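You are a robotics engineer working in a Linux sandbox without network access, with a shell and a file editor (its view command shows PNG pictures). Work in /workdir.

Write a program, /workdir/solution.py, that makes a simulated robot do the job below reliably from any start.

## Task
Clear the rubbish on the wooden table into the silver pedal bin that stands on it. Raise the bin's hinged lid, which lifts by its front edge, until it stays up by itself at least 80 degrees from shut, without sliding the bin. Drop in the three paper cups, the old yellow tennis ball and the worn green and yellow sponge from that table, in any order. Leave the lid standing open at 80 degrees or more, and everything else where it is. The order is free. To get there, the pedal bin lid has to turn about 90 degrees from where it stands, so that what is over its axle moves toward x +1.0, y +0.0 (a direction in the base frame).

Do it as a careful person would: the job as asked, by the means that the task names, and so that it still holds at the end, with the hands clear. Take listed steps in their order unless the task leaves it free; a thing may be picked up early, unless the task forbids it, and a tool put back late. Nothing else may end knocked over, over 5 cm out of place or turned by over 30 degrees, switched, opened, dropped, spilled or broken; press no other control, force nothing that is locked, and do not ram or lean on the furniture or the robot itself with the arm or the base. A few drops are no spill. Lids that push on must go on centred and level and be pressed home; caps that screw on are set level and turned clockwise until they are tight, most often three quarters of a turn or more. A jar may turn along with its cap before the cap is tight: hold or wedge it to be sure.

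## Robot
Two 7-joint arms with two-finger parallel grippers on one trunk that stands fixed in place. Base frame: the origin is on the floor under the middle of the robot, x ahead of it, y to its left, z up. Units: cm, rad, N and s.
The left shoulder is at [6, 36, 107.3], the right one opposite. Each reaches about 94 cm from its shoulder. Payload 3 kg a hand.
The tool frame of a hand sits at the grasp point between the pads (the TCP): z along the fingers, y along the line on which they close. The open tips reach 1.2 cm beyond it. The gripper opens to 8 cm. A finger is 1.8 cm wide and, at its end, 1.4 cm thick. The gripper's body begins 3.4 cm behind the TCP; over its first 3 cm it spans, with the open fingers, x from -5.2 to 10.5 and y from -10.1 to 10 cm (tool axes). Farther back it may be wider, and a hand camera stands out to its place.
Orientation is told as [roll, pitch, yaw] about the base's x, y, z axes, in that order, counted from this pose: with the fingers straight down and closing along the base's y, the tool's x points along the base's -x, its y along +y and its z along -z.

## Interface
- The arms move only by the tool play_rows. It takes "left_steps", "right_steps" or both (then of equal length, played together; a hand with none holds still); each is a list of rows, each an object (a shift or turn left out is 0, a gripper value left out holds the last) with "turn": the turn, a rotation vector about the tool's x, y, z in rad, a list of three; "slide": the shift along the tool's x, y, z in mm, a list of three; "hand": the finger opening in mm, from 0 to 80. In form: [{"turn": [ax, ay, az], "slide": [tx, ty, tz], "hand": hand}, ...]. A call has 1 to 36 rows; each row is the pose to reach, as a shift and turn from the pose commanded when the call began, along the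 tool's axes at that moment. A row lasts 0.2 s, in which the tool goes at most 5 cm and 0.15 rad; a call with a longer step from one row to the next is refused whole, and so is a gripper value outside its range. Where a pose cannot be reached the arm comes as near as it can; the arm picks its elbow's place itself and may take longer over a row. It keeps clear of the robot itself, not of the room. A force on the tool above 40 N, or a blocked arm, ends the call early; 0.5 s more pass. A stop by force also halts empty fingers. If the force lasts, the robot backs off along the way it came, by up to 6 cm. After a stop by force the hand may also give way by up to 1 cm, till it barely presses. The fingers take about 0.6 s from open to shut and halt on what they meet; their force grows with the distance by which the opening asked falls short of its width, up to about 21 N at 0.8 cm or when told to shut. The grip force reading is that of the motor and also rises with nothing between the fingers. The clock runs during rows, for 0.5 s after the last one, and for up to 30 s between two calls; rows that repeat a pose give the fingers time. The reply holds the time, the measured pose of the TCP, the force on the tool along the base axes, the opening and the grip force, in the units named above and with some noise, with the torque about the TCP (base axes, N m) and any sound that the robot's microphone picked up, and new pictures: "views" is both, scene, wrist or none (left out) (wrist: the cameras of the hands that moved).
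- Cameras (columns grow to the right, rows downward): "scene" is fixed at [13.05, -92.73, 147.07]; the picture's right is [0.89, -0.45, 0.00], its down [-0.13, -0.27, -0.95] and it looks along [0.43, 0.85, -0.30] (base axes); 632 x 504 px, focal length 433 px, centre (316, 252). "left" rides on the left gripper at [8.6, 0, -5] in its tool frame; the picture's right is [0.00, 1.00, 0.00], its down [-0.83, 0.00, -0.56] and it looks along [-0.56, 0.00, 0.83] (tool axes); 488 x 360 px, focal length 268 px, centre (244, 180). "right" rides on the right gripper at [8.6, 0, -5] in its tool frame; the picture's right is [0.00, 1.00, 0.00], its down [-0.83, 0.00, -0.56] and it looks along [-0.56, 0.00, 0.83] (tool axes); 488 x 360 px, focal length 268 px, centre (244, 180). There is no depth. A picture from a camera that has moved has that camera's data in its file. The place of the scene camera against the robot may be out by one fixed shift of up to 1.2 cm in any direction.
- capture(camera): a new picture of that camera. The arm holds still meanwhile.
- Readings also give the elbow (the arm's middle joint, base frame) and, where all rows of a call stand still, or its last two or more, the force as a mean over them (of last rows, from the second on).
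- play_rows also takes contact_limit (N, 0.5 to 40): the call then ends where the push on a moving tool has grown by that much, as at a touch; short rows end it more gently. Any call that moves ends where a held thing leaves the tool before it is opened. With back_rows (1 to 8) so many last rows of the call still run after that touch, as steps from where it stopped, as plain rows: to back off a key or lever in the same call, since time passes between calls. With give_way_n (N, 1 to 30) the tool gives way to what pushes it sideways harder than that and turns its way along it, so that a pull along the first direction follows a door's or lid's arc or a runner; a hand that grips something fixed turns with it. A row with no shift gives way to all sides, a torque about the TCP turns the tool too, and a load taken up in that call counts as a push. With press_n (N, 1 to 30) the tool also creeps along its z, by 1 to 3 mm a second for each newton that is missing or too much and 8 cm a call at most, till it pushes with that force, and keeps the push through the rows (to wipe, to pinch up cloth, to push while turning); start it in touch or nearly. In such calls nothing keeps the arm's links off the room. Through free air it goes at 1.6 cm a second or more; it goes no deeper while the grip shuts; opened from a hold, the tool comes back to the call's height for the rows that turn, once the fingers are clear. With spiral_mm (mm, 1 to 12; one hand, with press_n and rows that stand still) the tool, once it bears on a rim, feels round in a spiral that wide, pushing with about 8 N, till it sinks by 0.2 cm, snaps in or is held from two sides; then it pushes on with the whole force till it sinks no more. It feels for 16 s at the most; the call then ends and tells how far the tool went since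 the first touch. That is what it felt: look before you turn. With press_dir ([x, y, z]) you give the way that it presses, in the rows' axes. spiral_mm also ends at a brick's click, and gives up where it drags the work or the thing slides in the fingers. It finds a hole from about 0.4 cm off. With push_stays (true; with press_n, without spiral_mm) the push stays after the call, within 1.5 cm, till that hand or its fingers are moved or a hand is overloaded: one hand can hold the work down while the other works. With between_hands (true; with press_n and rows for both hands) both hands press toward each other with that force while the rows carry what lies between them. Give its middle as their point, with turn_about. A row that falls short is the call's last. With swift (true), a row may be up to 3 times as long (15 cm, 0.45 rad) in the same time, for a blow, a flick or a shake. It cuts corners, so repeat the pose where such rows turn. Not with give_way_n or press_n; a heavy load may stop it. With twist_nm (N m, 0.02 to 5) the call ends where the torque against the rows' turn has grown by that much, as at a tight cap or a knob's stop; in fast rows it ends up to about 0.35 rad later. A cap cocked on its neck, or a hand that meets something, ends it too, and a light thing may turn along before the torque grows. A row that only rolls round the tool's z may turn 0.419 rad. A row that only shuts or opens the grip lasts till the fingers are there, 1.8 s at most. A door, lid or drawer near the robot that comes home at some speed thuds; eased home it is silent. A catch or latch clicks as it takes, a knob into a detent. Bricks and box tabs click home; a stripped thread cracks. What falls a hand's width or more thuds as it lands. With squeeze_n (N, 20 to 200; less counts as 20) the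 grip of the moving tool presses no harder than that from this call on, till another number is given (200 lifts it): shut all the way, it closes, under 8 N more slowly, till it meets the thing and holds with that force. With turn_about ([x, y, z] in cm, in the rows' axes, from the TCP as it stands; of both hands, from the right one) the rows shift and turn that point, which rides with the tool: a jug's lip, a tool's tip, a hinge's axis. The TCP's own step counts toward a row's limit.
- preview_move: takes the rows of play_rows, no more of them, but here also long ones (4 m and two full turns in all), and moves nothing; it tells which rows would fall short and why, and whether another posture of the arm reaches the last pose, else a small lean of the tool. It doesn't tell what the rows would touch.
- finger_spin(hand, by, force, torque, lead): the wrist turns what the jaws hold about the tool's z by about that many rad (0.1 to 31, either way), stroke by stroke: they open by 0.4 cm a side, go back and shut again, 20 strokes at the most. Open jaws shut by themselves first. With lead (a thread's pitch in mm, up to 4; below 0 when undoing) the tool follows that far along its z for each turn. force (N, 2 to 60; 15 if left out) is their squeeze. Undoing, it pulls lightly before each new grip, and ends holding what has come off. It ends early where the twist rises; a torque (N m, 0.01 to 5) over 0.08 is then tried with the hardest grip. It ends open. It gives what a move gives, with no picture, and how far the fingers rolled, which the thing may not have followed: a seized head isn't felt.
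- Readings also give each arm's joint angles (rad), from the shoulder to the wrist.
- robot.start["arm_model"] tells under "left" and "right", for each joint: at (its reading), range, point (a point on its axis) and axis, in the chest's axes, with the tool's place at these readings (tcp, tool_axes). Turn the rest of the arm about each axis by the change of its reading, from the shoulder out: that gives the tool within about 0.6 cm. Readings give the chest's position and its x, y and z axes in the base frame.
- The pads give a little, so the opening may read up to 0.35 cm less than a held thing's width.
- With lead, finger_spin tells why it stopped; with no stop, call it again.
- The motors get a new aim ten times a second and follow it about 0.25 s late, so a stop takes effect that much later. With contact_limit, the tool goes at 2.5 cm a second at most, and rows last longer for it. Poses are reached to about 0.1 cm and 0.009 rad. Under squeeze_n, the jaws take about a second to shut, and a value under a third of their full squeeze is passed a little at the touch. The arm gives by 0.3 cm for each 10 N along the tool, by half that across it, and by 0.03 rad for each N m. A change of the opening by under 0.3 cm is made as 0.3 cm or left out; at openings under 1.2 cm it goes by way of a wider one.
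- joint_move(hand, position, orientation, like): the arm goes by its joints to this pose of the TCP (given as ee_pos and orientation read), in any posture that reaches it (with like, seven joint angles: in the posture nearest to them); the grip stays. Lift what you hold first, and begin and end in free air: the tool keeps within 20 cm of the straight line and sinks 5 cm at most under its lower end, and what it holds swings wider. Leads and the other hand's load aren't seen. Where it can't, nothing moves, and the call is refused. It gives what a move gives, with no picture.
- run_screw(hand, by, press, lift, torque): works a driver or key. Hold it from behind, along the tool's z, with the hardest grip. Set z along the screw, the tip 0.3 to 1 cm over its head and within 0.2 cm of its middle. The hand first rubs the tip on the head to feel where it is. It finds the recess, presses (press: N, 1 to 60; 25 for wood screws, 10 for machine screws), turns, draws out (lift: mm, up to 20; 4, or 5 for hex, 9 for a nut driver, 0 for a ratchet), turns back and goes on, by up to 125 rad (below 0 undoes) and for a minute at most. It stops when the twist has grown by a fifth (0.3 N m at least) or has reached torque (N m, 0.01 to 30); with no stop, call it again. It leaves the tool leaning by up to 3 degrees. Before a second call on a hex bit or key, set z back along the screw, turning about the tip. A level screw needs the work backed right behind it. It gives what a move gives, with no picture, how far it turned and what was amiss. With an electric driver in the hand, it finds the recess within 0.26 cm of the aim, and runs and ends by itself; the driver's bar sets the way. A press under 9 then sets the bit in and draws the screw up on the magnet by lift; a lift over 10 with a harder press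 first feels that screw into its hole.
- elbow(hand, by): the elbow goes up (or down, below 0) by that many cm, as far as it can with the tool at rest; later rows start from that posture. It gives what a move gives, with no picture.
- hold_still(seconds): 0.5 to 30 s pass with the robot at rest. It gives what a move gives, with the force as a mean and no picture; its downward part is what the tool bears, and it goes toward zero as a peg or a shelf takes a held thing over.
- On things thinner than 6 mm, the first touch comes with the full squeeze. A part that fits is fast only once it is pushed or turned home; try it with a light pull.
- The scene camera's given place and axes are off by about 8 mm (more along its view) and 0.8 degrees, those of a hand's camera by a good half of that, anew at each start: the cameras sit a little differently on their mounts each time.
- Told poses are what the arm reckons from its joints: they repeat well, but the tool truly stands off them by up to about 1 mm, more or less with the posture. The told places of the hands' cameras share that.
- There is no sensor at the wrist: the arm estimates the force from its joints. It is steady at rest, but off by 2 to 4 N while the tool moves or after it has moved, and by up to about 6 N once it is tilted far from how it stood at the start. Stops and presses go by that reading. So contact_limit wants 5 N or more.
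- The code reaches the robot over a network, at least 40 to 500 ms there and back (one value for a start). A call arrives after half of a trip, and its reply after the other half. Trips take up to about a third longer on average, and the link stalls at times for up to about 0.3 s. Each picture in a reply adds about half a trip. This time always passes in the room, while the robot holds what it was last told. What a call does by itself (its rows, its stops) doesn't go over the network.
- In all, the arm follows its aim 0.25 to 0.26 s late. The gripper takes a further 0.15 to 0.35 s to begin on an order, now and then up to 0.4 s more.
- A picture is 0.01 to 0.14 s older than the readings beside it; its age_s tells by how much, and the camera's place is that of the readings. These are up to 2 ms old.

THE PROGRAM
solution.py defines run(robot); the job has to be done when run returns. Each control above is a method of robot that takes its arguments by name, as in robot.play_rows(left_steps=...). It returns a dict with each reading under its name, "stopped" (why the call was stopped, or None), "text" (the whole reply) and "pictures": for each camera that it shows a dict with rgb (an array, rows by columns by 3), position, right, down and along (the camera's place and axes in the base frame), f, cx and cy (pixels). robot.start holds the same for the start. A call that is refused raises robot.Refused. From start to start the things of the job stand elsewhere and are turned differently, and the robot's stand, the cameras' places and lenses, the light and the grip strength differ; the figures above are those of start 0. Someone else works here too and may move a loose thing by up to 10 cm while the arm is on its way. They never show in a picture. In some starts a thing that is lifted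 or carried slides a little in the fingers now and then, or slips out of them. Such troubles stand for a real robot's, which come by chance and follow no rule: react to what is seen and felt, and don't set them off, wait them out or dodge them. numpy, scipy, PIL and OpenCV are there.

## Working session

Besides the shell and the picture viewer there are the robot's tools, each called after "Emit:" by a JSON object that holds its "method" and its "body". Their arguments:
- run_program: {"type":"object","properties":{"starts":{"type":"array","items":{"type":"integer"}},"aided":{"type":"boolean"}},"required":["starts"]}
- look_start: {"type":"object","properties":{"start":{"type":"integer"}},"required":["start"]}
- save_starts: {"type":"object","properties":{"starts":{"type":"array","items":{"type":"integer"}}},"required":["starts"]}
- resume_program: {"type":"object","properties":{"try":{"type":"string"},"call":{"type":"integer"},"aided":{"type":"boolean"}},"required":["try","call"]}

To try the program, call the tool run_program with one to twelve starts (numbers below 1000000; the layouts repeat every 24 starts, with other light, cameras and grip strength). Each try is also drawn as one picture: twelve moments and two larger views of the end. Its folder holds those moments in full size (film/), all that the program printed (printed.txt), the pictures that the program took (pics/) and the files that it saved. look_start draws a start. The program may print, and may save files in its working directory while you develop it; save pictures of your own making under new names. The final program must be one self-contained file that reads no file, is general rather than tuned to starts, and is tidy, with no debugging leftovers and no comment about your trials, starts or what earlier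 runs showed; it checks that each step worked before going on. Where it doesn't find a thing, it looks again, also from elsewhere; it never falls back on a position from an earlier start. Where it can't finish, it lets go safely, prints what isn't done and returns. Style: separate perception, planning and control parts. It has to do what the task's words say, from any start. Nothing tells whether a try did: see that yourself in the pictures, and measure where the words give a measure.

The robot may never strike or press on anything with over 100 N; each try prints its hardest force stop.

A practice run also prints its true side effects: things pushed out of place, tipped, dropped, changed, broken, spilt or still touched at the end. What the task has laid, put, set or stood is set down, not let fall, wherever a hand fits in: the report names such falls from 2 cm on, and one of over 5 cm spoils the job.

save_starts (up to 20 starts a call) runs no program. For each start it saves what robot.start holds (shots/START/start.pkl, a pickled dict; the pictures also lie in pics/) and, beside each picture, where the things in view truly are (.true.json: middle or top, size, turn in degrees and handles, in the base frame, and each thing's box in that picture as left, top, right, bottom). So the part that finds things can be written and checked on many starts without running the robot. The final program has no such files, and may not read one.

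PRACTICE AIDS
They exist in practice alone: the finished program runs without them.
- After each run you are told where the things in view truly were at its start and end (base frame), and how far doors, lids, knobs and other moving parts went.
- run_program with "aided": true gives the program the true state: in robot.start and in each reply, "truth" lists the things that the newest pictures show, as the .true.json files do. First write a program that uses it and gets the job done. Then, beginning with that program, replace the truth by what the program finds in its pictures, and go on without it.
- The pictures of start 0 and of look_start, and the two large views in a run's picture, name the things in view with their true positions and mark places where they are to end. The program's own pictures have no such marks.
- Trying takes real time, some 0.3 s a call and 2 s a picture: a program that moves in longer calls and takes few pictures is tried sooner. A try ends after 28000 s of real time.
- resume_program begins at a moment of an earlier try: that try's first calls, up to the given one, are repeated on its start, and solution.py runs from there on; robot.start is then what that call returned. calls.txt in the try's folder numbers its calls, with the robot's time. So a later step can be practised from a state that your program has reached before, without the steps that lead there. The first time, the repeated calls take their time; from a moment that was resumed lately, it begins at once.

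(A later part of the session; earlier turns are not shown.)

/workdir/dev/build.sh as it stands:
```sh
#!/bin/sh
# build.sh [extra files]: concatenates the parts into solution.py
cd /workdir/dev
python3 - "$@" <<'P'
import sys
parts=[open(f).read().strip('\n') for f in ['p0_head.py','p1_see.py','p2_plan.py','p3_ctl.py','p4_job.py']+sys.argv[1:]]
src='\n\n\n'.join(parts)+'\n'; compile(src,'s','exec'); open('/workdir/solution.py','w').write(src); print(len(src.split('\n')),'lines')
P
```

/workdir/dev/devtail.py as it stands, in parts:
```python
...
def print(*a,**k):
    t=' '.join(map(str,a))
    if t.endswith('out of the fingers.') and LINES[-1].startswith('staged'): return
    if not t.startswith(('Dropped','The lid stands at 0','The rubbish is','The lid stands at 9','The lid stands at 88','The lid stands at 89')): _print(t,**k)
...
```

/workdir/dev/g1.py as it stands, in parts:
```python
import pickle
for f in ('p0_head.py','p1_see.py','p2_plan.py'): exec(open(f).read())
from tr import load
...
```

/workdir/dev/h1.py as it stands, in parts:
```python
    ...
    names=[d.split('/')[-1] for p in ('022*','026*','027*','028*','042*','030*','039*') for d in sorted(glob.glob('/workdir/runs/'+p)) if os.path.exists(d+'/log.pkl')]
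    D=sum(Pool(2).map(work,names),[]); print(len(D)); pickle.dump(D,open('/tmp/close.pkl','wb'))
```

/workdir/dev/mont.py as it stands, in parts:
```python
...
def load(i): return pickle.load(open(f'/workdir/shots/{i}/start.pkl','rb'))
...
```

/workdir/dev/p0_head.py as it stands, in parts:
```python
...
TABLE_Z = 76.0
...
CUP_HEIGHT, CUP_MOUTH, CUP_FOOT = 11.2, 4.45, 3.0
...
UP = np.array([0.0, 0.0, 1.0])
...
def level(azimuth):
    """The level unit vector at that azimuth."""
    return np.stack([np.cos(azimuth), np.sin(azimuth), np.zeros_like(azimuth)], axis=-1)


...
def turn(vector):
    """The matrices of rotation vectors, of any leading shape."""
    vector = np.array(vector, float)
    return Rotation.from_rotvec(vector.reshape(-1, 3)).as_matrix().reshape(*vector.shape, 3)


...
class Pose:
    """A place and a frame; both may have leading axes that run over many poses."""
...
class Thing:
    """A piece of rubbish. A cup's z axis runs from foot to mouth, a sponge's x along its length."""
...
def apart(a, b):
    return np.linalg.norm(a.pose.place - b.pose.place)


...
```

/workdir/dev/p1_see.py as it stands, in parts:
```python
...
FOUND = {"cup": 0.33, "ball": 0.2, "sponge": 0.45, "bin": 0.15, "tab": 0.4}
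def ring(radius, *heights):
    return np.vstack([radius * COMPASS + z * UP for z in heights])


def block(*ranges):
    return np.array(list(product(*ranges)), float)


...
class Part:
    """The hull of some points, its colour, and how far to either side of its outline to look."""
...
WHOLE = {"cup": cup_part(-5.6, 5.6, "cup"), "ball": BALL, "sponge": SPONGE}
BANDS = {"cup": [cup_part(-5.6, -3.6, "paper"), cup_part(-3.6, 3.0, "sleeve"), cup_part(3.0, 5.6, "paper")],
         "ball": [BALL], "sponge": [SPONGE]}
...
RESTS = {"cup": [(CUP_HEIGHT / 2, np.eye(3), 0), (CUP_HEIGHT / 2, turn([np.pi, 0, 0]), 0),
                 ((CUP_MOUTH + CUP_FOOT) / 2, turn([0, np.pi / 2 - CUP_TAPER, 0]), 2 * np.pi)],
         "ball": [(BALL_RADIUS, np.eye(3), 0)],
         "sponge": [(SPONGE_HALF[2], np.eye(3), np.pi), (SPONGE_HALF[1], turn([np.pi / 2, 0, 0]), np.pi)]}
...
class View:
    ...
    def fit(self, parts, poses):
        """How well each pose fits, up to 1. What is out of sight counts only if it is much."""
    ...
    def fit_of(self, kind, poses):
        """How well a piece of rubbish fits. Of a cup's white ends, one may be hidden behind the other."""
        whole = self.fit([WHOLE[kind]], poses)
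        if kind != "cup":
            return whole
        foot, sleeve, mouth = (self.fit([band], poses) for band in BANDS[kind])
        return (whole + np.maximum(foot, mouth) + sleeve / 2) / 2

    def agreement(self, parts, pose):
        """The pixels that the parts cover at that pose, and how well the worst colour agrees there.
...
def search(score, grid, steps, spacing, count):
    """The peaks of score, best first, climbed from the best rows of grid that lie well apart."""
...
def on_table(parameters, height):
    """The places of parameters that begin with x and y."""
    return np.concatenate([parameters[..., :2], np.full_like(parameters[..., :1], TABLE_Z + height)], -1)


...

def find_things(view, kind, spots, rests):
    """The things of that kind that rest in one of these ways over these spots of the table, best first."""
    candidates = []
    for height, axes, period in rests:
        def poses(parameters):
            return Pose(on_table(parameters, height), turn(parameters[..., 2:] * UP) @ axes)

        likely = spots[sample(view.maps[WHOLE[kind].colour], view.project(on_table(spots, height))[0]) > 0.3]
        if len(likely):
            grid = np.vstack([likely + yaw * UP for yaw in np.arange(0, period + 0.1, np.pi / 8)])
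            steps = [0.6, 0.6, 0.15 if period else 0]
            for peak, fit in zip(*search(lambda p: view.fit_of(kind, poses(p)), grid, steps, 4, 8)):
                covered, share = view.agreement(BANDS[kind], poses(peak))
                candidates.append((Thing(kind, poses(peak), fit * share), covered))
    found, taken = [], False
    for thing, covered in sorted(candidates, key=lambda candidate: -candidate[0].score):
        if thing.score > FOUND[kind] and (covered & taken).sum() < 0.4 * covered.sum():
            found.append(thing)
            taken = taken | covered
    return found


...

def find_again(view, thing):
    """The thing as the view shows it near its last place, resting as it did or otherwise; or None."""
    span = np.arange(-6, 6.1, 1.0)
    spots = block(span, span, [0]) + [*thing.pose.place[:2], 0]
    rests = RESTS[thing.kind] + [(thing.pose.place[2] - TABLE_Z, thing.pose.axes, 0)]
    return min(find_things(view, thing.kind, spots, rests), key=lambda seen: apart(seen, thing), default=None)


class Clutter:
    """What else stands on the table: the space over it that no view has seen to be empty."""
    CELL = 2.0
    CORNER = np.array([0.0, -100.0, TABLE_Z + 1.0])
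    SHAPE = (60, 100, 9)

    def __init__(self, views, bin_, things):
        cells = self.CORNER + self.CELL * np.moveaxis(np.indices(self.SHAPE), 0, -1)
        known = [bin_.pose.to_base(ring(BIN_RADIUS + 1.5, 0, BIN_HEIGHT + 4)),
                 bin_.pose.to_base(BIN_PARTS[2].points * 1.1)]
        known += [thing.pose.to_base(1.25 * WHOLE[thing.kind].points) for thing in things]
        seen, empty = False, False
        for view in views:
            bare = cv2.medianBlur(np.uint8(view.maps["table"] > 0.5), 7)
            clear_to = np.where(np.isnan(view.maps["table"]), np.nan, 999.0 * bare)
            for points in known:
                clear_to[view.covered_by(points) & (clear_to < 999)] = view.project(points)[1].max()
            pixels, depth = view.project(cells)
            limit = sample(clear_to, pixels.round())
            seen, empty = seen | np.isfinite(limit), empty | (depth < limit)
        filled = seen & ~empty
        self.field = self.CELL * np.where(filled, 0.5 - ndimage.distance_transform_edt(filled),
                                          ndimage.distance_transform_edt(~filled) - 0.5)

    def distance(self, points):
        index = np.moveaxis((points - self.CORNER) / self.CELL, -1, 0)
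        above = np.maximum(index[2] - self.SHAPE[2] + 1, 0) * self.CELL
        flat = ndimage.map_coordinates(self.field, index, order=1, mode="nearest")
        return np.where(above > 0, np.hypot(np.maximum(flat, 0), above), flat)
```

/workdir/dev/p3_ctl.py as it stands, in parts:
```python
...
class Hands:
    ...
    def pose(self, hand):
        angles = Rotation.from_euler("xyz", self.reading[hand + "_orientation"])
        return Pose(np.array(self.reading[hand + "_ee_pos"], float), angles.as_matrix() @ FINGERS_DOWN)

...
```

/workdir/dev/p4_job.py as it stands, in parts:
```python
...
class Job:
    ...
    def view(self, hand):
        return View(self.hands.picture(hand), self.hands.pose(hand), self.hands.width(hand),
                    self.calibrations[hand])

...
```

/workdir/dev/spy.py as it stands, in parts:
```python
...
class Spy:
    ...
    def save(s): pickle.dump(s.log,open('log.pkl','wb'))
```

```bash
cd /workdir/dev; cat > h2.py <<'E'
from t8 import *
D=pickle.load(open('/tmp/close.pkl','rb'))
EDGES=[replace(WHOLE['cup'],colour='edge',reach=0.4),Part(ring(CUP_MOUTH,CUP_HEIGHT/2),'edge',0.4)]
def work(i):
    name,l,M,p=D[i]; v=view(l,M); rng=np.random.default_rng(i); out=[]
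    def poses(q): return Pose(on_table(q,5.6),turn(q[...,2:]*UP))
    def colour(q): return v.fit_of('cup',poses(q))
    def edge(q): return v.fit(EDGES,poses(q))
    def mix(q): return 0.5*colour(q)+0.5*edge(q)
    a=rng.uniform(0,7)
    for shift in (0,3*level(a),7*level(a),10*level(a+2)):
        c=p+shift; row=[]
        for f in (colour,edge,mix):
            sp=np.arange(-1,1.1,1.); pk,s=search(f,block(sp,sp,[0])+[*c[:2],0],[.5,.5,0],4,1)
            row+=[s[0],v.agreement(BANDS['cup'],poses(pk[0]))[1],np.linalg.norm(pk[0,:2]-p[:2])]
        out.append(row)
    return out
from multiprocessing import Pool
R=np.array(Pool(2).map(work,range(len(D)))); np.save('/tmp/R.npy',R)
for j,n in enumerate(('colour','edge','mix')):
    s,sh,e=np.moveaxis(R[...,3*j:3*j+3],-1,0)
    print(n,'pos raw',np.percentile(s[:,0],[0,1,5,50]),'share',np.percentile(sh[:,0],[0,1,5,50]),'prod',np.percentile((s*sh)[:,0],[0,1,5,50]),'err',np.percentile(e[:,0],[50,99,100]))
    for k in (1,2,3):
        m=e[:,k]>1.5; print('    neg',k,m.sum(),'raw',np.percentile(s[m,k],[50,95,99,100]),'prod',np.percentile((s*sh)[m,k],[50,95,99,100]))
E
time python3 h2.py
```

```text
colour pos raw [0.44 0.56 0.64 0.87] share [0.66 0.76 0.82 0.93] prod [0.32 0.44 0.55 0.8 ] err [0.06 0.29 0.57]
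    neg 1 10 raw [0.33 0.51 0.51 0.52] prod [0.22 0.45 0.48 0.48]
    neg 2 536 raw [0.15 0.27 0.3  0.38] prod [0.06 0.14 0.16 0.21]
    neg 3 536 raw [0.02 0.23 0.28 0.61] prod [0.   0.09 0.11 0.54]
edge pos raw [0.38 0.46 0.52 0.66] share [0.64 0.75 0.81 0.92] prod [0.28 0.37 0.45 0.6 ] err [0.17 1.   1.35]
    neg 1 265 raw [0.36 0.49 0.54 0.6 ] prod [0.23 0.36 0.42 0.49]
    neg 2 536 raw [0.27 0.41 0.51 0.57] prod [0.1  0.18 0.23 0.34]
    neg 3 536 raw [0.24 0.4  0.48 0.61] prod [0.05 0.13 0.18 0.42]
mix pos raw [0.53 0.56 0.63 0.75] share [0.66 0.75 0.82 0.92] prod [0.41 0.46 0.54 0.69] err [0.12 0.36 0.52]
    neg 1 23 raw [0.36 0.45 0.46 0.46] prod [0.27 0.35 0.37 0.37]
    neg 2 536 raw [0.19 0.3  0.34 0.38] prod [0.08 0.14 0.18 0.25]
    neg 3 536 raw [0.12 0.26 0.32 0.58] prod [0.03 0.09 0.13 0.48]
real	1m29.897s
user	2m52.885s
sys	0m2.813s
```

```bash
cd /workdir/dev; cp p1_see.py p1_v5.py; python3 - <<'E'
s=open('p1_see.py').read()
s=s.replace('def find_things(view, kind, spots, rests):','def find_things(view, kind, spots, rests, strictness=1.0):')
s=s.replace('if thing.score > FOUND[kind] and (covered','if thing.score > strictness * FOUND[kind] and (covered')
old=s[s.index('def find_again('):s.index('class Clutter')]
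new='''def find_again(view, thing):
    """The thing as the view shows it near its last place, resting as it did or otherwise; or None.

    Right where the thing is expected, a poorer fit will do.
    """
    span = np.arange(-6, 6.1, 1.0)
    spots = block(span, span, [0]) + [*thing.pose.place[:2], 0]
    rests = RESTS[thing.kind] + [(thing.pose.place[2] - TABLE_Z, thing.pose.axes, 0)]
    sightings = [seen for seen in find_things(view, thing.kind, spots, rests, strictness=0.7)
                 if seen.score > FOUND[thing.kind] or apart(seen, thing) < 1.5]
    return min(sightings, key=lambda seen: apart(seen, thing), default=None)


'''
s=s.replace(old,new); open('p1_see.py','w').write(s)
E
cat > h3.py <<'E'
from t8 import *
D=pickle.load(open('/tmp/close.pkl','rb')); R=np.load('/tmp/R.npy'); prod=R[:,0,0]*R[:,0,1]
def work(i):
    name,l,M,p=D[i]; v=view(l,M); rng=np.random.default_rng(i)
    out=[]
    for d in (0.7,8):
        t=Thing('cup',Pose(p+d*level(rng.uniform(0,7)),np.eye(3))); s=find_again(v,t)
        out.append(s and (round(float(np.linalg.norm(s.pose.place-p)),1),round(float(apart(s,t)),1),round(float(s.pose.axes[2,2]),1),round(float(s.score),2)))
    return name,l['n'],out
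from multiprocessing import Pool
for r in Pool(2).map(work,np.argsort(prod)[:24]): print(r)
E
python3 h3.py
```

```text
('042_start617', 64, [(0.1, 0.6, 1.0, 0.32), None])
('042_start617', 62, [(0.1, 0.6, 1.0, 0.36), (0.2, 7.9, 1.0, 0.36)])
('027_start251', 84, [(0.3, 0.8, 1.0, 0.37), (0.3, 8.0, 1.0, 0.37)])
('042_start617', 155, [(0.1, 0.7, 1.0, 0.41), (0.4, 7.7, 1.0, 0.38)])
('042_start612', 127, [(0.1, 0.6, 1.0, 0.43), (0.1, 8.0, 1.0, 0.43)])
('027_start251', 86, [(0.3, 0.4, 1.0, 0.44), (0.3, 8.1, 1.0, 0.44)])
('042_start601', 85, [(0.5, 0.8, 1.0, 0.43), (0.0, 8.0, 1.0, 0.44)])
('030_start184', 158, [(0.2, 0.9, 1.0, 0.45), (1.5, 6.6, 1.0, 0.38)])
('022_start106', 128, [(0.3, 0.8, 1.0, 0.46), (0.3, 8.2, 1.0, 0.46)])
('042_start612', 83, [(0.2, 0.7, 1.0, 0.46), (0.2, 8.0, 1.0, 0.46)])
('042_start617', 153, [(0.1, 0.6, 1.0, 0.47), (0.1, 8.1, 1.0, 0.46)])
('042_start612', 85, [(0.1, 0.7, 1.0, 0.49), (0.3, 7.7, 1.0, 0.41)])
('042_start612', 125, [(0.6, 0.4, 1.0, 0.49), (0.6, 8.5, 1.0, 0.49)])
('026_start112', 84, [(0.0, 0.7, 1.0, 0.5), (0.0, 8.0, 1.0, 0.5)])
('030_start184', 200, [(0.1, 0.8, 1.0, 0.5), (0.1, 8.0, 1.0, 0.5)])
('042_start604', 86, [(0.8, 0.9, 1.0, 0.52), (0.2, 7.8, 1.0, 0.48)])
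('027_start250', 155, [(0.3, 1.0, 1.0, 0.5), None])
('042_start617', 112, [(0.1, 0.7, 1.0, 0.51), (0.0, 8.0, 1.0, 0.51)])
('026_start114', 82, [(0.2, 0.9, 1.0, 0.52), (0.2, 8.0, 1.0, 0.52)])
('030_start184', 156, [(0.6, 0.6, 1.0, 0.43), (0.1, 8.1, 1.0, 0.52)])
('027_start244', 104, [(0.1, 0.6, 1.0, 0.52), (0.1, 7.9, 1.0, 0.52)])
('039_start216', 326, [(0.0, 0.7, 1.0, 0.53), (0.1, 8.0, 1.0, 0.52)])
('026_start138', 80, [(0.2, 0.8, 1.0, 0.53), (0.2, 8.0, 1.0, 0.53)])
('030_start172', 236, [(0.2, 0.6, 1.0, 0.54), (0.2, 7.9, 1.0, 0.51)])
```

```bash
cd /workdir/dev; ./build.sh; cd /workdir; awk 'length>110{print FILENAME": "FNR": "length}' solution.py; grep -nE "pickle|open\(|truth|DBG|Spy|staged|start [0-9]|TODO|trial" solution.py; python3 - <<'E'
import ast,re,builtins
src=open('/workdir/solution.py').read(); t=ast.parse(src)
defs=[n.name for n in ast.walk(t) if isinstance(n,(ast.FunctionDef,ast.ClassDef))]
for n in t.body:
    if isinstance(n,ast.Assign):
        for x in ast.walk(n.targets[0]):
            if isinstance(x,ast.Name): defs.append(x.id)
print('unused',[d for d in set(defs) if len(re.findall(r'\b'+d+r'\b',src))<2])
ns={}; exec(src,ns)
import symtable
def walk(s):
    for sym in s.get_symbols():
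        if sym.is_global() and sym.is_referenced() and sym.get_name() not in ns and not hasattr(builtins,sym.get_name()): print('undefined',s.get_name(),sym.get_name())
    for c in s.get_children(): walk(c)
walk(symtable.symtable(src,'s','exec'))
E
sed -n '/^def holds_for/,/^def grasp_cost/p;/    def approach/,/    def let_go/p' solution.py
```

```text
1400 lines
402:def mouth_is_open(views, bin_):
409:    degrees = np.arange(20, 100, 0.5) if mouth_is_open(views, bin_) else np.arange(0, 40, 0.5)
1281:            if not mouth_is_open(self.survey(widely), self.bin) and not self.open_lid():
unused ['__getitem__']
undefined top a
undefined top corner
undefined top y
undefined top z
def holds_for(thing):
    centre, (x, y, z) = thing.pose.place, thing.pose.axes.T
    if thing.kind == "ball":
        return [Hold(centre, closing, -UP, -0.35, leans=(0, -10, 10, -20, 20)) for closing in COMPASS[:12]]
    if thing.kind == "sponge":
        return [Hold(centre + along * x + 0.3 * UP, turn(skew * UP) @ np.cross(UP, x), -UP, 0,
                     0.1 * along ** 2 + 5 * abs(skew))
                for along, skew in product((0, -1.5, 1.5, -3, 3), (0, -0.2, 0.2))]
    end = CUP_HEIGHT / 2 - 1.3
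    if z[2] < -0.7:
        return [Hold(centre - end * z, closing, -UP, 0.5) for closing in COMPASS[:12]]
    by_rim = [Hold(centre + end * z + (CUP_MOUTH - 0.3) * out, out, -z, depth, cost, PINCH, (-5, -15, 5))
              for out in COMPASS @ thing.pose.axes.T for depth, cost in ((0.8, 0), (0.0, 0.6))]
    by_body = [Hold(centre + along * z, turn(skew * UP) @ np.cross(UP, z), -UP, depth,
                    3 + 0.3 * abs(along + 3) + 5 * abs(skew) - depth, leans=(0, -10, 10, -20, 20))
               for along, skew, depth in product((-4.5, -3.2, -2), (0, -0.2, 0.2), (-0.3, -0.8))]
    return by_rim if z[2] > 0.7 else by_rim + by_body


def grasps_for(thing):
    """Tool poses that can hold the thing, and for each a cost and the opening to come with."""
    rows = [(hold.point, flip * hold.closing, hold.way, hold.depth, hold.opening, flip * lean, pitch,
             hold.cost + 1.5 * pitch ** 2 + 8 * (lean - np.radians(hold.leans[0])) ** 2)
            for hold in holds_for(thing)
            for flip, pitch, lean in product((1, -1), np.radians(range(-50, 51, 10)), np.radians(hold.leans))]
    point, closing, way, depth, opening, lean, pitch, cost = map(np.array, zip(*rows))
    axes = frame(way, closing) @ turn(np.outer(lean, [1, 0, 0])) @ turn(np.outer(pitch, [0, 1, 0]))
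    return Pose(point, axes).backed(-depth[:, None]), cost, opening


def grip_width(thing, grasp, opening):
    """What the fingers are to shut to: all the way, except round a cup's body, which they would crush."""
    if thing.kind == "cup" and opening == OPEN:
        return 2 * cup_radius(thing.pose.to_own(grasp.place)[2]) - CUP_SQUEEZE
    return 0.0


def room_making_shift(bin_, thing):
    """How far to draw a standing cup off the bin, so that it doesn't push the bin as it is pinched."""
    if thing.kind != "cup" or thing.pose.axes[2, 2] < 0.7:
        return None
    gap = distance_to_bin(bin_, thing.pose.to_base(WHOLE["cup"].points)).min()
    return (2.5 - gap) * level(azimuth_of(thing.pose.place - bin_.foot)) if gap < 1.5 else None


def grasp_cost(scene, thing, grasps, opening):
    def approach(self, route, thing):
        """Bring the fingers to the thing, looking twice on the way. Returns the thing and the grasp."""
        hand, (staging, _, grasp, *_) = route.hand, route.stations
        scene = self.scene(hand, thing)
        self.go(hand, [staging], [], opening=route.opening)
        self.check_room(scene, route, thing, grasp)
        way_out = [staging]
        self.go(hand, [staging.toward(grasp.backed(LOOK_BACK), 0.65)], way_out)
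        for distance in (LOOK_BACK, LOOK_BACK / 2):
            self.go(hand, [grasp.backed(distance)], way_out, contact_limit=TOUCH)
            way_out = [grasp.backed(LOOK_BACK), staging]
            seen = self.look_closely(hand, thing)
            grasp = seen and following(grasp, thing, seen)
            if not grasp:
                raise Setback(f"the {thing.kind} is not where it was seen before")
            thing = seen
            self.check_room(scene, route, thing, grasp, distance)
        self.go(hand, [grasp.backed(5), grasp], way_out, contact_limit=TOUCH)
        return thing, grasp

    def check_room(self, scene, route, thing, grasp, distance=LOOK_BACK):
        """Make sure that the hand and the arm, as it really stands, have room for the rest of the pick."""
        arm, posture = self.arms[route.hand], self.hands.posture(route.hand)
        stations = [grasp.backed(distance), grasp, grasp.shifted(LIFT * UP), route.stations[0]]
        if (np.isinf(grasp_cost(scene, thing, grasp, route.opening))
                or not links_stay_clear(arm, scene, posture, stations)):
            raise Setback(f"there is too little room at the {thing.kind}")

    def take(self, route, thing, grasp):
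        hand, shift = route.hand, room_making_shift(self.bin, thing)
        self.forget(thing)
        if shift is not None:
            self.hands.grip(hand, LOOSE)
            self.hands.move(hand, [grasp.shifted(shift)], contact_limit=TOUCH)
        self.hands.grip(hand, grip_width(thing, grasp, route.opening))
        if not self.hands.holds_something(hand):
            self.hands.grip(hand, route.opening)
            raise Setback(f"the fingers missed the {thing.kind}")

    def dispose_of(self, route, thing):
        hand, staging = route.hand, route.stations[0]
        scene = self.scene(hand, thing)
        thing, grasp = self.approach(route, thing)
        self.take(route, thing, grasp)
        lifted, load = grasp.shifted(LIFT * UP), load_balls(thing, grasp)
        try:
            self.carry(hand, [lifted], [lifted, staging], pace=3.0)
            self.carry(hand, [staging], [staging])
            drop = plan_drop(self.arms[hand], scene, self.hands.posture(hand), load, route.opening)
            if not drop:
                raise Setback("there is no way to the bin")
            outside, over, release = drop.stations
            self.carry(hand, [outside], [staging])
            self.carry(hand, [over, release], [over, outside, staging])
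        except Setback:
            self.hands.grip(hand)
            if self.hands.holds_something(hand):
                self.put_back(hand, lifted, grasp, route)
                raise
            if is_over_mouth(self.bin, self.hands.pose(hand).to_base(load[:, :3]).mean(0)):
                self.due[thing.kind] -= 1
            raise Setback(f"the {thing.kind} slipped out of the fingers")
        self.let_go(hand, release, over, route.opening)
        self.way_out = [outside, staging]
        self.due[thing.kind] -= 1
        print(f"Dropped a {thing.kind} into the bin.")

    def let_go(self, hand, release, over, opening):
```

Emit:
{"method": "run_program", "body": {"starts": [20,21,22,23,725,727,728,729,740,741,742,743]}}

```text
start 20: the program ran to its end; ended at 21 s after 18 calls; force stops 0; side effects: none; picture: runs/043_start20/film.png
truly, at the start (base frame, cm): pedal bin lid middle [59.9, -25.0, 112.3], turned to -0.0 degrees (shut 0.0, open 94.0); paper cup middle [45.3, -44.9, 81.6], turned 72.0 degrees; pedal bin middle [60.0, -25.0, 93.2], turned -90.0 degrees; paper cup middle [69.4, 3.6, 81.6], turned -13.0 degrees; paper cup middle [64.5, -53.5, 81.6], turned 92.0 degrees; tennis ball middle [85.8, -3.3, 79.3], turned -149.0 degrees; sponge middle [36.1, 9.4, 77.6]
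truly, at the end (base frame, cm): pedal bin lid middle [59.9, -25.0, 112.3], turned to -0.0 degrees (shut 0.0, open 94.0); paper cup middle [45.3, -44.9, 81.6], turned 72.0 degrees; pedal bin middle [60.0, -25.0, 93.2], turned -90.0 degrees; paper cup middle [69.4, 3.6, 81.6], turned -13.0 degrees; paper cup middle [64.5, -53.5, 81.6], turned 92.0 degrees; tennis ball middle [85.8, -3.3, 79.3], turned -149.0 degrees; sponge middle [36.1, 9.4, 77.6]
truly, parts that move: pedal bin lid turns from 0 (shut) to 94 (open) degrees: -0 at the start, -0 to -0 on the way, -0 at the end
The lid stands at 0 degrees.
Not done: the lid could not be raised, so the rubbish is still on the table.

start 21: the program ran to its end; ended at 349 s after 148 calls; force stops 0; side effects: none; picture: runs/043_start21/film.png
truly, at the start (base frame, cm): pedal bin lid middle [64.9, 0.0, 112.3], turned to -0.0 degrees (shut 0.0, open 94.0); paper cup middle [56.8, -24.5, 81.6], turned 178.0 degrees; pedal bin middle [65.0, 0.0, 93.2], turned -90.0 degrees; paper cup middle [55.2, 22.3, 81.6], turned -82.0 degrees; paper cup middle [68.7, -30.6, 81.6], turned 69.0 degrees; tennis ball middle [89.1, 19.6, 79.3], turned 12.0 degrees; sponge middle [47.4, 36.0, 77.6]
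truly, at the end (base frame, cm): pedal bin lid middle [78.8, 0.0, 123.5], turned to 89.6 degrees (shut 0.0, open 94.0); pedal bin middle [65.0, 0.0, 93.2], turned -90.0 degrees
truly, parts that move: pedal bin lid turns from 0 (shut) to 94 (open) degrees: -0 at the start, -0 to 89.6 on the way, 89.6 at the end; pedal turns from 0 (shut) to 6 (open) degrees: -0 at the start, -0 to -0 on the way, -0 at the end; table box left latch turns from 0 (shut) to 150 (open) degrees: 148 at the start, 148 to 148 on the way, 148 at the end; table box carry handle turns from 0 (shut) to 92 (open) degrees: -0 at the start, -0 to -0 on the way, -0 at the end; table box right latch turns from 0 (shut) to 150 (open) degrees: 148 at the start, 148 to 148 on the way, 148 at the end
The lid stands at 0 degrees.
The lid stands at 90 degrees.
Dropped a sponge into the bin.
Dropped a cup into the bin.
Dropped a cup into the bin.
Dropped a cup into the bin.
Dropped a ball into the bin.
The lid stands at 90 degrees.
The rubbish is in the bin and the lid stands open.

start 22: the program ran to its end; ended at 351 s after 151 calls; force stops 0; side effects: none; picture: runs/043_start22/film.png
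truly, at the start (base frame, cm): pedal bin lid middle [69.9, -5.0, 112.3], turned to -0.0 degrees (shut 0.0, open 94.0); paper cup middle [57.5, -25.0, 81.6], turned 180.0 degrees; pedal bin middle [70.0, -5.0, 93.2], turned -90.0 degrees; paper cup middle [59.5, 20.7, 81.6], turned -16.0 degrees; paper cup middle [63.5, -36.7, 81.6], turned -4.0 degrees; tennis ball middle [86.4, 15.9, 79.3], turned 91.0 degrees; sponge middle [41.0, 31.6, 77.6]
truly, at the end (base frame, cm): pedal bin lid middle [83.7, -5.0, 123.5], turned to 89.0 degrees (shut 0.0, open 94.0); pedal bin middle [70.0, -5.0, 93.2], turned -90.0 degrees
truly, parts that move: pedal bin lid turns from 0 (shut) to 94 (open) degrees: -0 at the start, -0 to 89 on the way, 89 at the end; pedal turns from 0 (shut) to 6 (open) degrees: -0 at the start, -0 to -0 on the way, -0 at the end; table box left latch turns from 0 (shut) to 150 (open) degrees: 148 at the start, 124.3 to 148 on the way, 124.3 at the end; table box carry handle turns from 0 (shut) to 92 (open) degrees: -0 at the start, -0 to -0 on the way, -0 at the end; table box right latch turns from 0 (shut) to 150 (open) degrees: 148 at the start, 148 to 148 on the way, 148 at the end
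The lid stands at 0 degrees.
The lid stands at 89 degrees.
Dropped a sponge into the bin.
Dropped a cup into the bin.
Dropped a cup into the bin.
Dropped a cup into the bin.
Dropped a ball into the bin.
The lid stands at 89 degrees.
The rubbish is in the bin and the lid stands open.

start 23: the program ran to its end; ended at 347 s after 149 calls; force stops 0; side effects: none; picture: runs/043_start23/film.png
truly, at the start (base frame, cm): pedal bin lid middle [64.9, 0.0, 112.3], turned to -0.0 degrees (shut 0.0, open 94.0); paper cup middle [51.9, -26.5, 81.6], turned -94.0 degrees; pedal bin middle [65.0, 0.0, 93.2], turned -90.0 degrees; paper cup middle [57.3, 33.2, 81.6], turned -177.0 degrees; paper cup middle [89.4, -18.2, 81.6], turned 2.0 degrees; tennis ball middle [84.4, 29.3, 79.3], turned 93.0 degrees; sponge middle [34.1, 13.4, 77.6]
truly, at the end (base frame, cm): pedal bin lid middle [78.9, 0.0, 123.5], turned to 89.8 degrees (shut 0.0, open 94.0); pedal bin middle [65.0, 0.0, 93.2], turned -90.0 degrees; paper cup middle [64.1, -0.4, 102.1], turned -8.0 degrees
truly, parts that move: pedal bin lid turns from 0 (shut) to 94 (open) degrees: -0 at the start, -0 to 89.8 on the way, 89.8 at the end; pedal turns from 0 (shut) to 6 (open) degrees: -0 at the start, -0 to -0 on the way, -0 at the end; table box left latch turns from 0 (shut) to 150 (open) degrees: 148 at the start, 148 to 148 on the way, 148 at the end; table box carry handle turns from 0 (shut) to 92 (open) degrees: -0 at the start, -0 to -0 on the way, -0 at the end
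The lid stands at 0 degrees.
The lid stands at 90 degrees.
Dropped a sponge into the bin.
Dropped a cup into the bin.
Dropped a cup into the bin.
Dropped a ball into the bin.
Dropped a cup into the bin.
The lid stands at 90 degrees.
The rubbish is in the bin and the lid stands open.

start 725: the program ran to its end; ended at 344 s after 147 calls; force stops 0; side effects: none; picture: runs/043_start725/film.png
truly, at the start (base frame, cm): pedal bin lid middle [69.9, -5.0, 112.3], turned to -0.0 degrees (shut 0.0, open 94.0); paper cup middle [56.7, -30.5, 81.6], turned -176.0 degrees; pedal bin middle [70.0, -5.0, 93.2], turned -90.0 degrees; paper cup middle [61.2, 23.6, 81.6], turned 20.0 degrees; paper cup middle [85.6, -32.6, 81.6], turned -120.0 degrees; tennis ball middle [87.4, 16.1, 79.3], turned -64.0 degrees; sponge middle [38.2, -9.7, 77.6]
truly, at the end (base frame, cm): pedal bin lid middle [83.8, -5.0, 123.5], turned to 89.7 degrees (shut 0.0, open 94.0); pedal bin middle [70.0, -5.0, 93.2], turned -90.0 degrees
truly, parts that move: pedal bin lid turns from 0 (shut) to 94 (open) degrees: -0 at the start, -0 to 89.7 on the way, 89.7 at the end; pedal turns from 0 (shut) to 6 (open) degrees: -0 at the start, -0 to -0 on the way, -0 at the end; table box left latch turns from 0 (shut) to 150 (open) degrees: 148 at the start, 148 to 148 on the way, 148 at the end; table box carry handle turns from 0 (shut) to 92 (open) degrees: -0 at the start, -0 to -0 on the way, -0 at the end
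The lid stands at 0 degrees.
The lid stands at 88 degrees.
Dropped a sponge into the bin.
Dropped a cup into the bin.
Dropped a cup into the bin.
Dropped a ball into the bin.
Dropped a cup into the bin.
The lid stands at 88 degrees.
The rubbish is in the bin and the lid stands open.

start 727: the program ran to its end; ended at 346 s after 147 calls; force stops 0; side effects: none; picture: runs/043_start727/film.png
truly, at the start (base frame, cm): pedal bin lid middle [59.9, -5.0, 112.3], turned to -0.0 degrees (shut 0.0, open 94.0); paper cup middle [54.8, -27.4, 81.6], turned -2.0 degrees; pedal bin middle [60.0, -5.0, 93.2], turned -90.0 degrees; paper cup middle [50.6, 27.3, 81.6], turned -18.0 degrees; paper cup middle [76.2, -28.5, 81.6], turned 117.0 degrees; tennis ball middle [75.1, 13.4, 79.3], turned -92.0 degrees; sponge middle [37.7, 2.4, 77.6]
truly, at the end (base frame, cm): pedal bin lid middle [73.8, -5.0, 123.5], turned to 89.7 degrees (shut 0.0, open 94.0); pedal bin middle [60.0, -5.0, 93.2], turned -90.0 degrees; paper cup middle [58.4, -3.4, 95.5], turned 156.0 degrees
truly, parts that move: pedal bin lid turns from 0 (shut) to 94 (open) degrees: -0 at the start, -0 to 89.7 on the way, 89.7 at the end; pedal turns from 0 (shut) to 6 (open) degrees: -0 at the start, -0 to -0 on the way, -0 at the end; table box left latch turns from 0 (shut) to 150 (open) degrees: 148 at the start, 148 to 148 on the way, 148 at the end; table box carry handle turns from 0 (shut) to 92 (open) degrees: -0 at the start, -0 to -0 on the way, -0 at the end
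The lid stands at 0 degrees.
The lid stands at 89 degrees.
Dropped a sponge into the bin.
Dropped a cup into the bin.
Dropped a cup into the bin.
Dropped a ball into the bin.
Dropped a cup into the bin.
The lid stands at 89 degrees.
The rubbish is in the bin and the lid stands open.

start 728: the program ran to its end; ended at 373 s after 149 calls; force stops 0; side effects: none; picture: runs/043_start728/film.png
truly, at the start (base frame, cm): pedal bin lid middle [64.9, 0.0, 112.3], turned to -0.0 degrees (shut 0.0, open 94.0); paper cup middle [54.4, -20.9, 81.6], turned 121.0 degrees; pedal bin middle [65.0, 0.0, 93.2], turned -90.0 degrees; paper cup middle [55.2, 21.5, 81.6], turned -80.0 degrees; paper cup middle [75.3, -22.3, 81.6], turned 50.0 degrees; tennis ball middle [66.8, 18.3, 79.3], turned -86.0 degrees; sponge middle [33.4, 19.1, 77.6]
truly, at the end (base frame, cm): pedal bin lid middle [78.7, 0.0, 123.5], turned to 89.0 degrees (shut 0.0, open 94.0); pedal bin middle [65.0, 0.0, 93.2], turned -90.0 degrees
truly, parts that move: pedal bin lid turns from 0 (shut) to 94 (open) degrees: -0 at the start, -0 to 89 on the way, 89 at the end; pedal turns from 0 (shut) to 6 (open) degrees: -0 at the start, -0 to -0 on the way, -0 at the end; table box left latch turns from 0 (shut) to 150 (open) degrees: 148 at the start, 148 to 148 on the way, 148 at the end; table box carry handle turns from 0 (shut) to 92 (open) degrees: -0 at the start, -0 to -0 on the way, -0 at the end
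The lid stands at 0 degrees.
The lid stands at 90 degrees.
Dropped a sponge into the bin.
Dropped a cup into the bin.
Dropped a cup into the bin.
Dropped a ball into the bin.
Dropped a cup into the bin.
The lid stands at 90 degrees.
The rubbish is in the bin and the lid stands open.

start 729: the program ran to its end; ended at 389 s after 149 calls; force stops 0; side effects: none; picture: runs/043_start729/film.png
truly, at the start (base frame, cm): pedal bin lid middle [69.9, 5.0, 112.3], turned to -0.0 degrees (shut 0.0, open 94.0); paper cup middle [56.9, -24.0, 81.6], turned -20.0 degrees; pedal bin middle [70.0, 5.0, 93.2], turned -90.0 degrees; paper cup middle [57.9, 40.6, 81.6], turned 59.0 degrees; paper cup middle [84.6, -22.2, 81.6], turned 19.0 degrees; tennis ball middle [78.0, 38.7, 79.3], turned 71.0 degrees; sponge middle [38.3, 27.8, 77.6]
truly, at the end (base frame, cm): pedal bin lid middle [83.7, 5.0, 123.5], turned to 89.2 degrees (shut 0.0, open 94.0); pedal bin middle [70.0, 5.0, 93.2], turned -90.0 degrees; paper cup middle [75.6, -0.7, 93.0], turned 56.0 degrees
truly, parts that move: pedal bin lid turns from 0 (shut) to 94 (open) degrees: -0 at the start, -0 to 89.2 on the way, 89.2 at the end; pedal turns from 0 (shut) to 6 (open) degrees: -0 at the start, -0 to -0 on the way, -0 at the end; table box left latch turns from 0 (shut) to 150 (open) degrees: 148 at the start, 148 to 148 on the way, 148 at the end; table box carry handle turns from 0 (shut) to 92 (open) degrees: -0 at the start, -0 to -0 on the way, -0 at the end
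The lid stands at 0 degrees.
The lid stands at 90 degrees.
Dropped a sponge into the bin.
Dropped a cup into the bin.
Dropped a cup into the bin.
Dropped a ball into the bin.
Dropped a cup into the bin.
The lid stands at 90 degrees.
The rubbish is in the bin and the lid stands open.

start 740: the program ran to its end; ended at 21 s after 17 calls; force stops 0; side effects: none; picture: runs/043_start740/film.png
truly, at the start (base frame, cm): pedal bin lid middle [59.9, -25.0, 112.3], turned to -0.0 degrees (shut 0.0, open 94.0); paper cup middle [45.3, -44.9, 81.6], turned 72.0 degrees; pedal bin middle [60.0, -25.0, 93.2], turned -90.0 degrees; paper cup middle [69.4, 3.6, 81.6], turned -13.0 degrees; paper cup middle [64.5, -53.5, 81.6], turned 92.0 degrees; tennis ball middle [85.8, -3.3, 79.3], turned -149.0 degrees; sponge middle [36.1, 9.4, 77.6]
truly, at the end (base frame, cm): pedal bin lid middle [59.9, -25.0, 112.3], turned to -0.0 degrees (shut 0.0, open 94.0); paper cup middle [45.3, -44.9, 81.6], turned 72.0 degrees; pedal bin middle [60.0, -25.0, 93.2], turned -90.0 degrees; paper cup middle [69.4, 3.6, 81.6], turned -13.0 degrees; paper cup middle [64.5, -53.5, 81.6], turned 92.0 degrees; tennis ball middle [85.8, -3.3, 79.3], turned -149.0 degrees; sponge middle [36.1, 9.4, 77.6]
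truly, parts that move: pedal bin lid turns from 0 (shut) to 94 (open) degrees: -0 at the start, -0 to -0 on the way, -0 at the end
The lid stands at 0 degrees.
Not done: the lid could not be raised, so the rubbish is still on the table.

start 741: the program ran to its end; ended at 350 s after 148 calls; force stops 0; side effects: none; picture: runs/043_start741/film.png
truly, at the start (base frame, cm): pedal bin lid middle [64.9, 0.0, 112.3], turned to -0.0 degrees (shut 0.0, open 94.0); paper cup middle [56.8, -24.5, 81.6], turned 178.0 degrees; pedal bin middle [65.0, 0.0, 93.2], turned -90.0 degrees; paper cup middle [55.2, 22.3, 81.6], turned -82.0 degrees; paper cup middle [68.7, -30.6, 81.6], turned 69.0 degrees; tennis ball middle [89.1, 19.6, 79.3], turned 12.0 degrees; sponge middle [47.4, 36.0, 77.6]
truly, at the end (base frame, cm): pedal bin lid middle [78.8, 0.0, 123.5], turned to 89.3 degrees (shut 0.0, open 94.0); pedal bin middle [65.0, 0.0, 93.2], turned -90.0 degrees
truly, parts that move: pedal bin lid turns from 0 (shut) to 94 (open) degrees: -0 at the start, -0 to 89.3 on the way, 89.3 at the end; pedal turns from 0 (shut) to 6 (open) degrees: -0 at the start, -0 to -0 on the way, -0 at the end; table box left latch turns from 0 (shut) to 150 (open) degrees: 148 at the start, 148 to 148 on the way, 148 at the end; table box carry handle turns from 0 (shut) to 92 (open) degrees: -0 at the start, -0 to -0 on the way, -0 at the end; table box right latch turns from 0 (shut) to 150 (open) degrees: 148 at the start, 148 to 148 on the way, 148 at the end
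The lid stands at 0 degrees.
The lid stands at 90 degrees.
Dropped a sponge into the bin.
Dropped a cup into the bin.
Dropped a cup into the bin.
Dropped a cup into the bin.
Dropped a ball into the bin.
The lid stands at 90 degrees.
The rubbish is in the bin and the lid stands open.

start 742: the program ran to its end; ended at 370 s after 150 calls; force stops 0; side effects: none; picture: runs/043_start742/film.png
truly, at the start (base frame, cm): pedal bin lid middle [69.9, -5.0, 112.3], turned to -0.0 degrees (shut 0.0, open 94.0); paper cup middle [57.5, -25.0, 81.6], turned 180.0 degrees; pedal bin middle [70.0, -5.0, 93.2], turned -90.0 degrees; paper cup middle [59.5, 20.7, 81.6], turned -16.0 degrees; paper cup middle [63.5, -36.7, 81.6], turned -4.0 degrees; tennis ball middle [86.4, 15.9, 79.3], turned 91.0 degrees; sponge middle [41.0, 31.6, 77.6]
truly, at the end (base frame, cm): pedal bin lid middle [83.8, -5.0, 123.5], turned to 89.6 degrees (shut 0.0, open 94.0); pedal bin middle [70.0, -5.0, 93.2], turned -90.0 degrees
truly, parts that move: pedal bin lid turns from 0 (shut) to 94 (open) degrees: -0 at the start, -0 to 89.6 on the way, 89.6 at the end; pedal turns from 0 (shut) to 6 (open) degrees: -0 at the start, -0 to -0 on the way, -0 at the end; table box left latch turns from 0 (shut) to 150 (open) degrees: 148 at the start, 123.4 to 148 on the way, 123.4 at the end; table box carry handle turns from 0 (shut) to 92 (open) degrees: -0 at the start, -0 to -0 on the way, -0 at the end; table box right latch turns from 0 (shut) to 150 (open) degrees: 148 at the start, 148 to 148.1 on the way, 148.1 at the end
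The lid stands at 0 degrees.
The lid stands at 89 degrees.
Dropped a sponge into the bin.
Dropped a cup into the bin.
Dropped a cup into the bin.
Dropped a cup into the bin.
Dropped a ball into the bin.
The lid stands at 89 degrees.
The rubbish is in the bin and the lid stands open.

start 743: the program ran to its end; ended at 352 s after 146 calls; force stops 0; side effects: none; picture: runs/043_start743/film.png
truly, at the start (base frame, cm): pedal bin lid middle [64.9, 0.0, 112.3], turned to -0.0 degrees (shut 0.0, open 94.0); paper cup middle [51.9, -26.5, 81.6], turned -94.0 degrees; pedal bin middle [65.0, 0.0, 93.2], turned -90.0 degrees; paper cup middle [57.3, 33.2, 81.6], turned -177.0 degrees; paper cup middle [89.4, -18.2, 81.6], turned 2.0 degrees; tennis ball middle [84.4, 29.3, 79.3], turned 93.0 degrees; sponge middle [34.1, 13.4, 77.6]
truly, at the end (base frame, cm): pedal bin lid middle [78.7, 0.0, 123.5], turned to 89.1 degrees (shut 0.0, open 94.0); pedal bin middle [65.0, 0.0, 93.2], turned -90.0 degrees
truly, parts that move: pedal bin lid turns from 0 (shut) to 94 (open) degrees: -0 at the start, -0 to 89.1 on the way, 89.1 at the end; pedal turns from 0 (shut) to 6 (open) degrees: -0 at the start, -0 to -0 on the way, -0 at the end; table box left latch turns from 0 (shut) to 150 (open) degrees: 148 at the start, 148 to 148 on the way, 148 at the end; table box carry handle turns from 0 (shut) to 92 (open) degrees: -0 at the start, -0 to -0 on the way, -0 at the end
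The lid stands at 0 degrees.
The lid stands at 90 degrees.
Dropped a sponge into the bin.
Dropped a cup into the bin.
Dropped a cup into the bin.
Dropped a ball into the bin.
Dropped a cup into the bin.
The lid stands at 90 degrees.
The rubbish is in the bin and the lid stands open.
```

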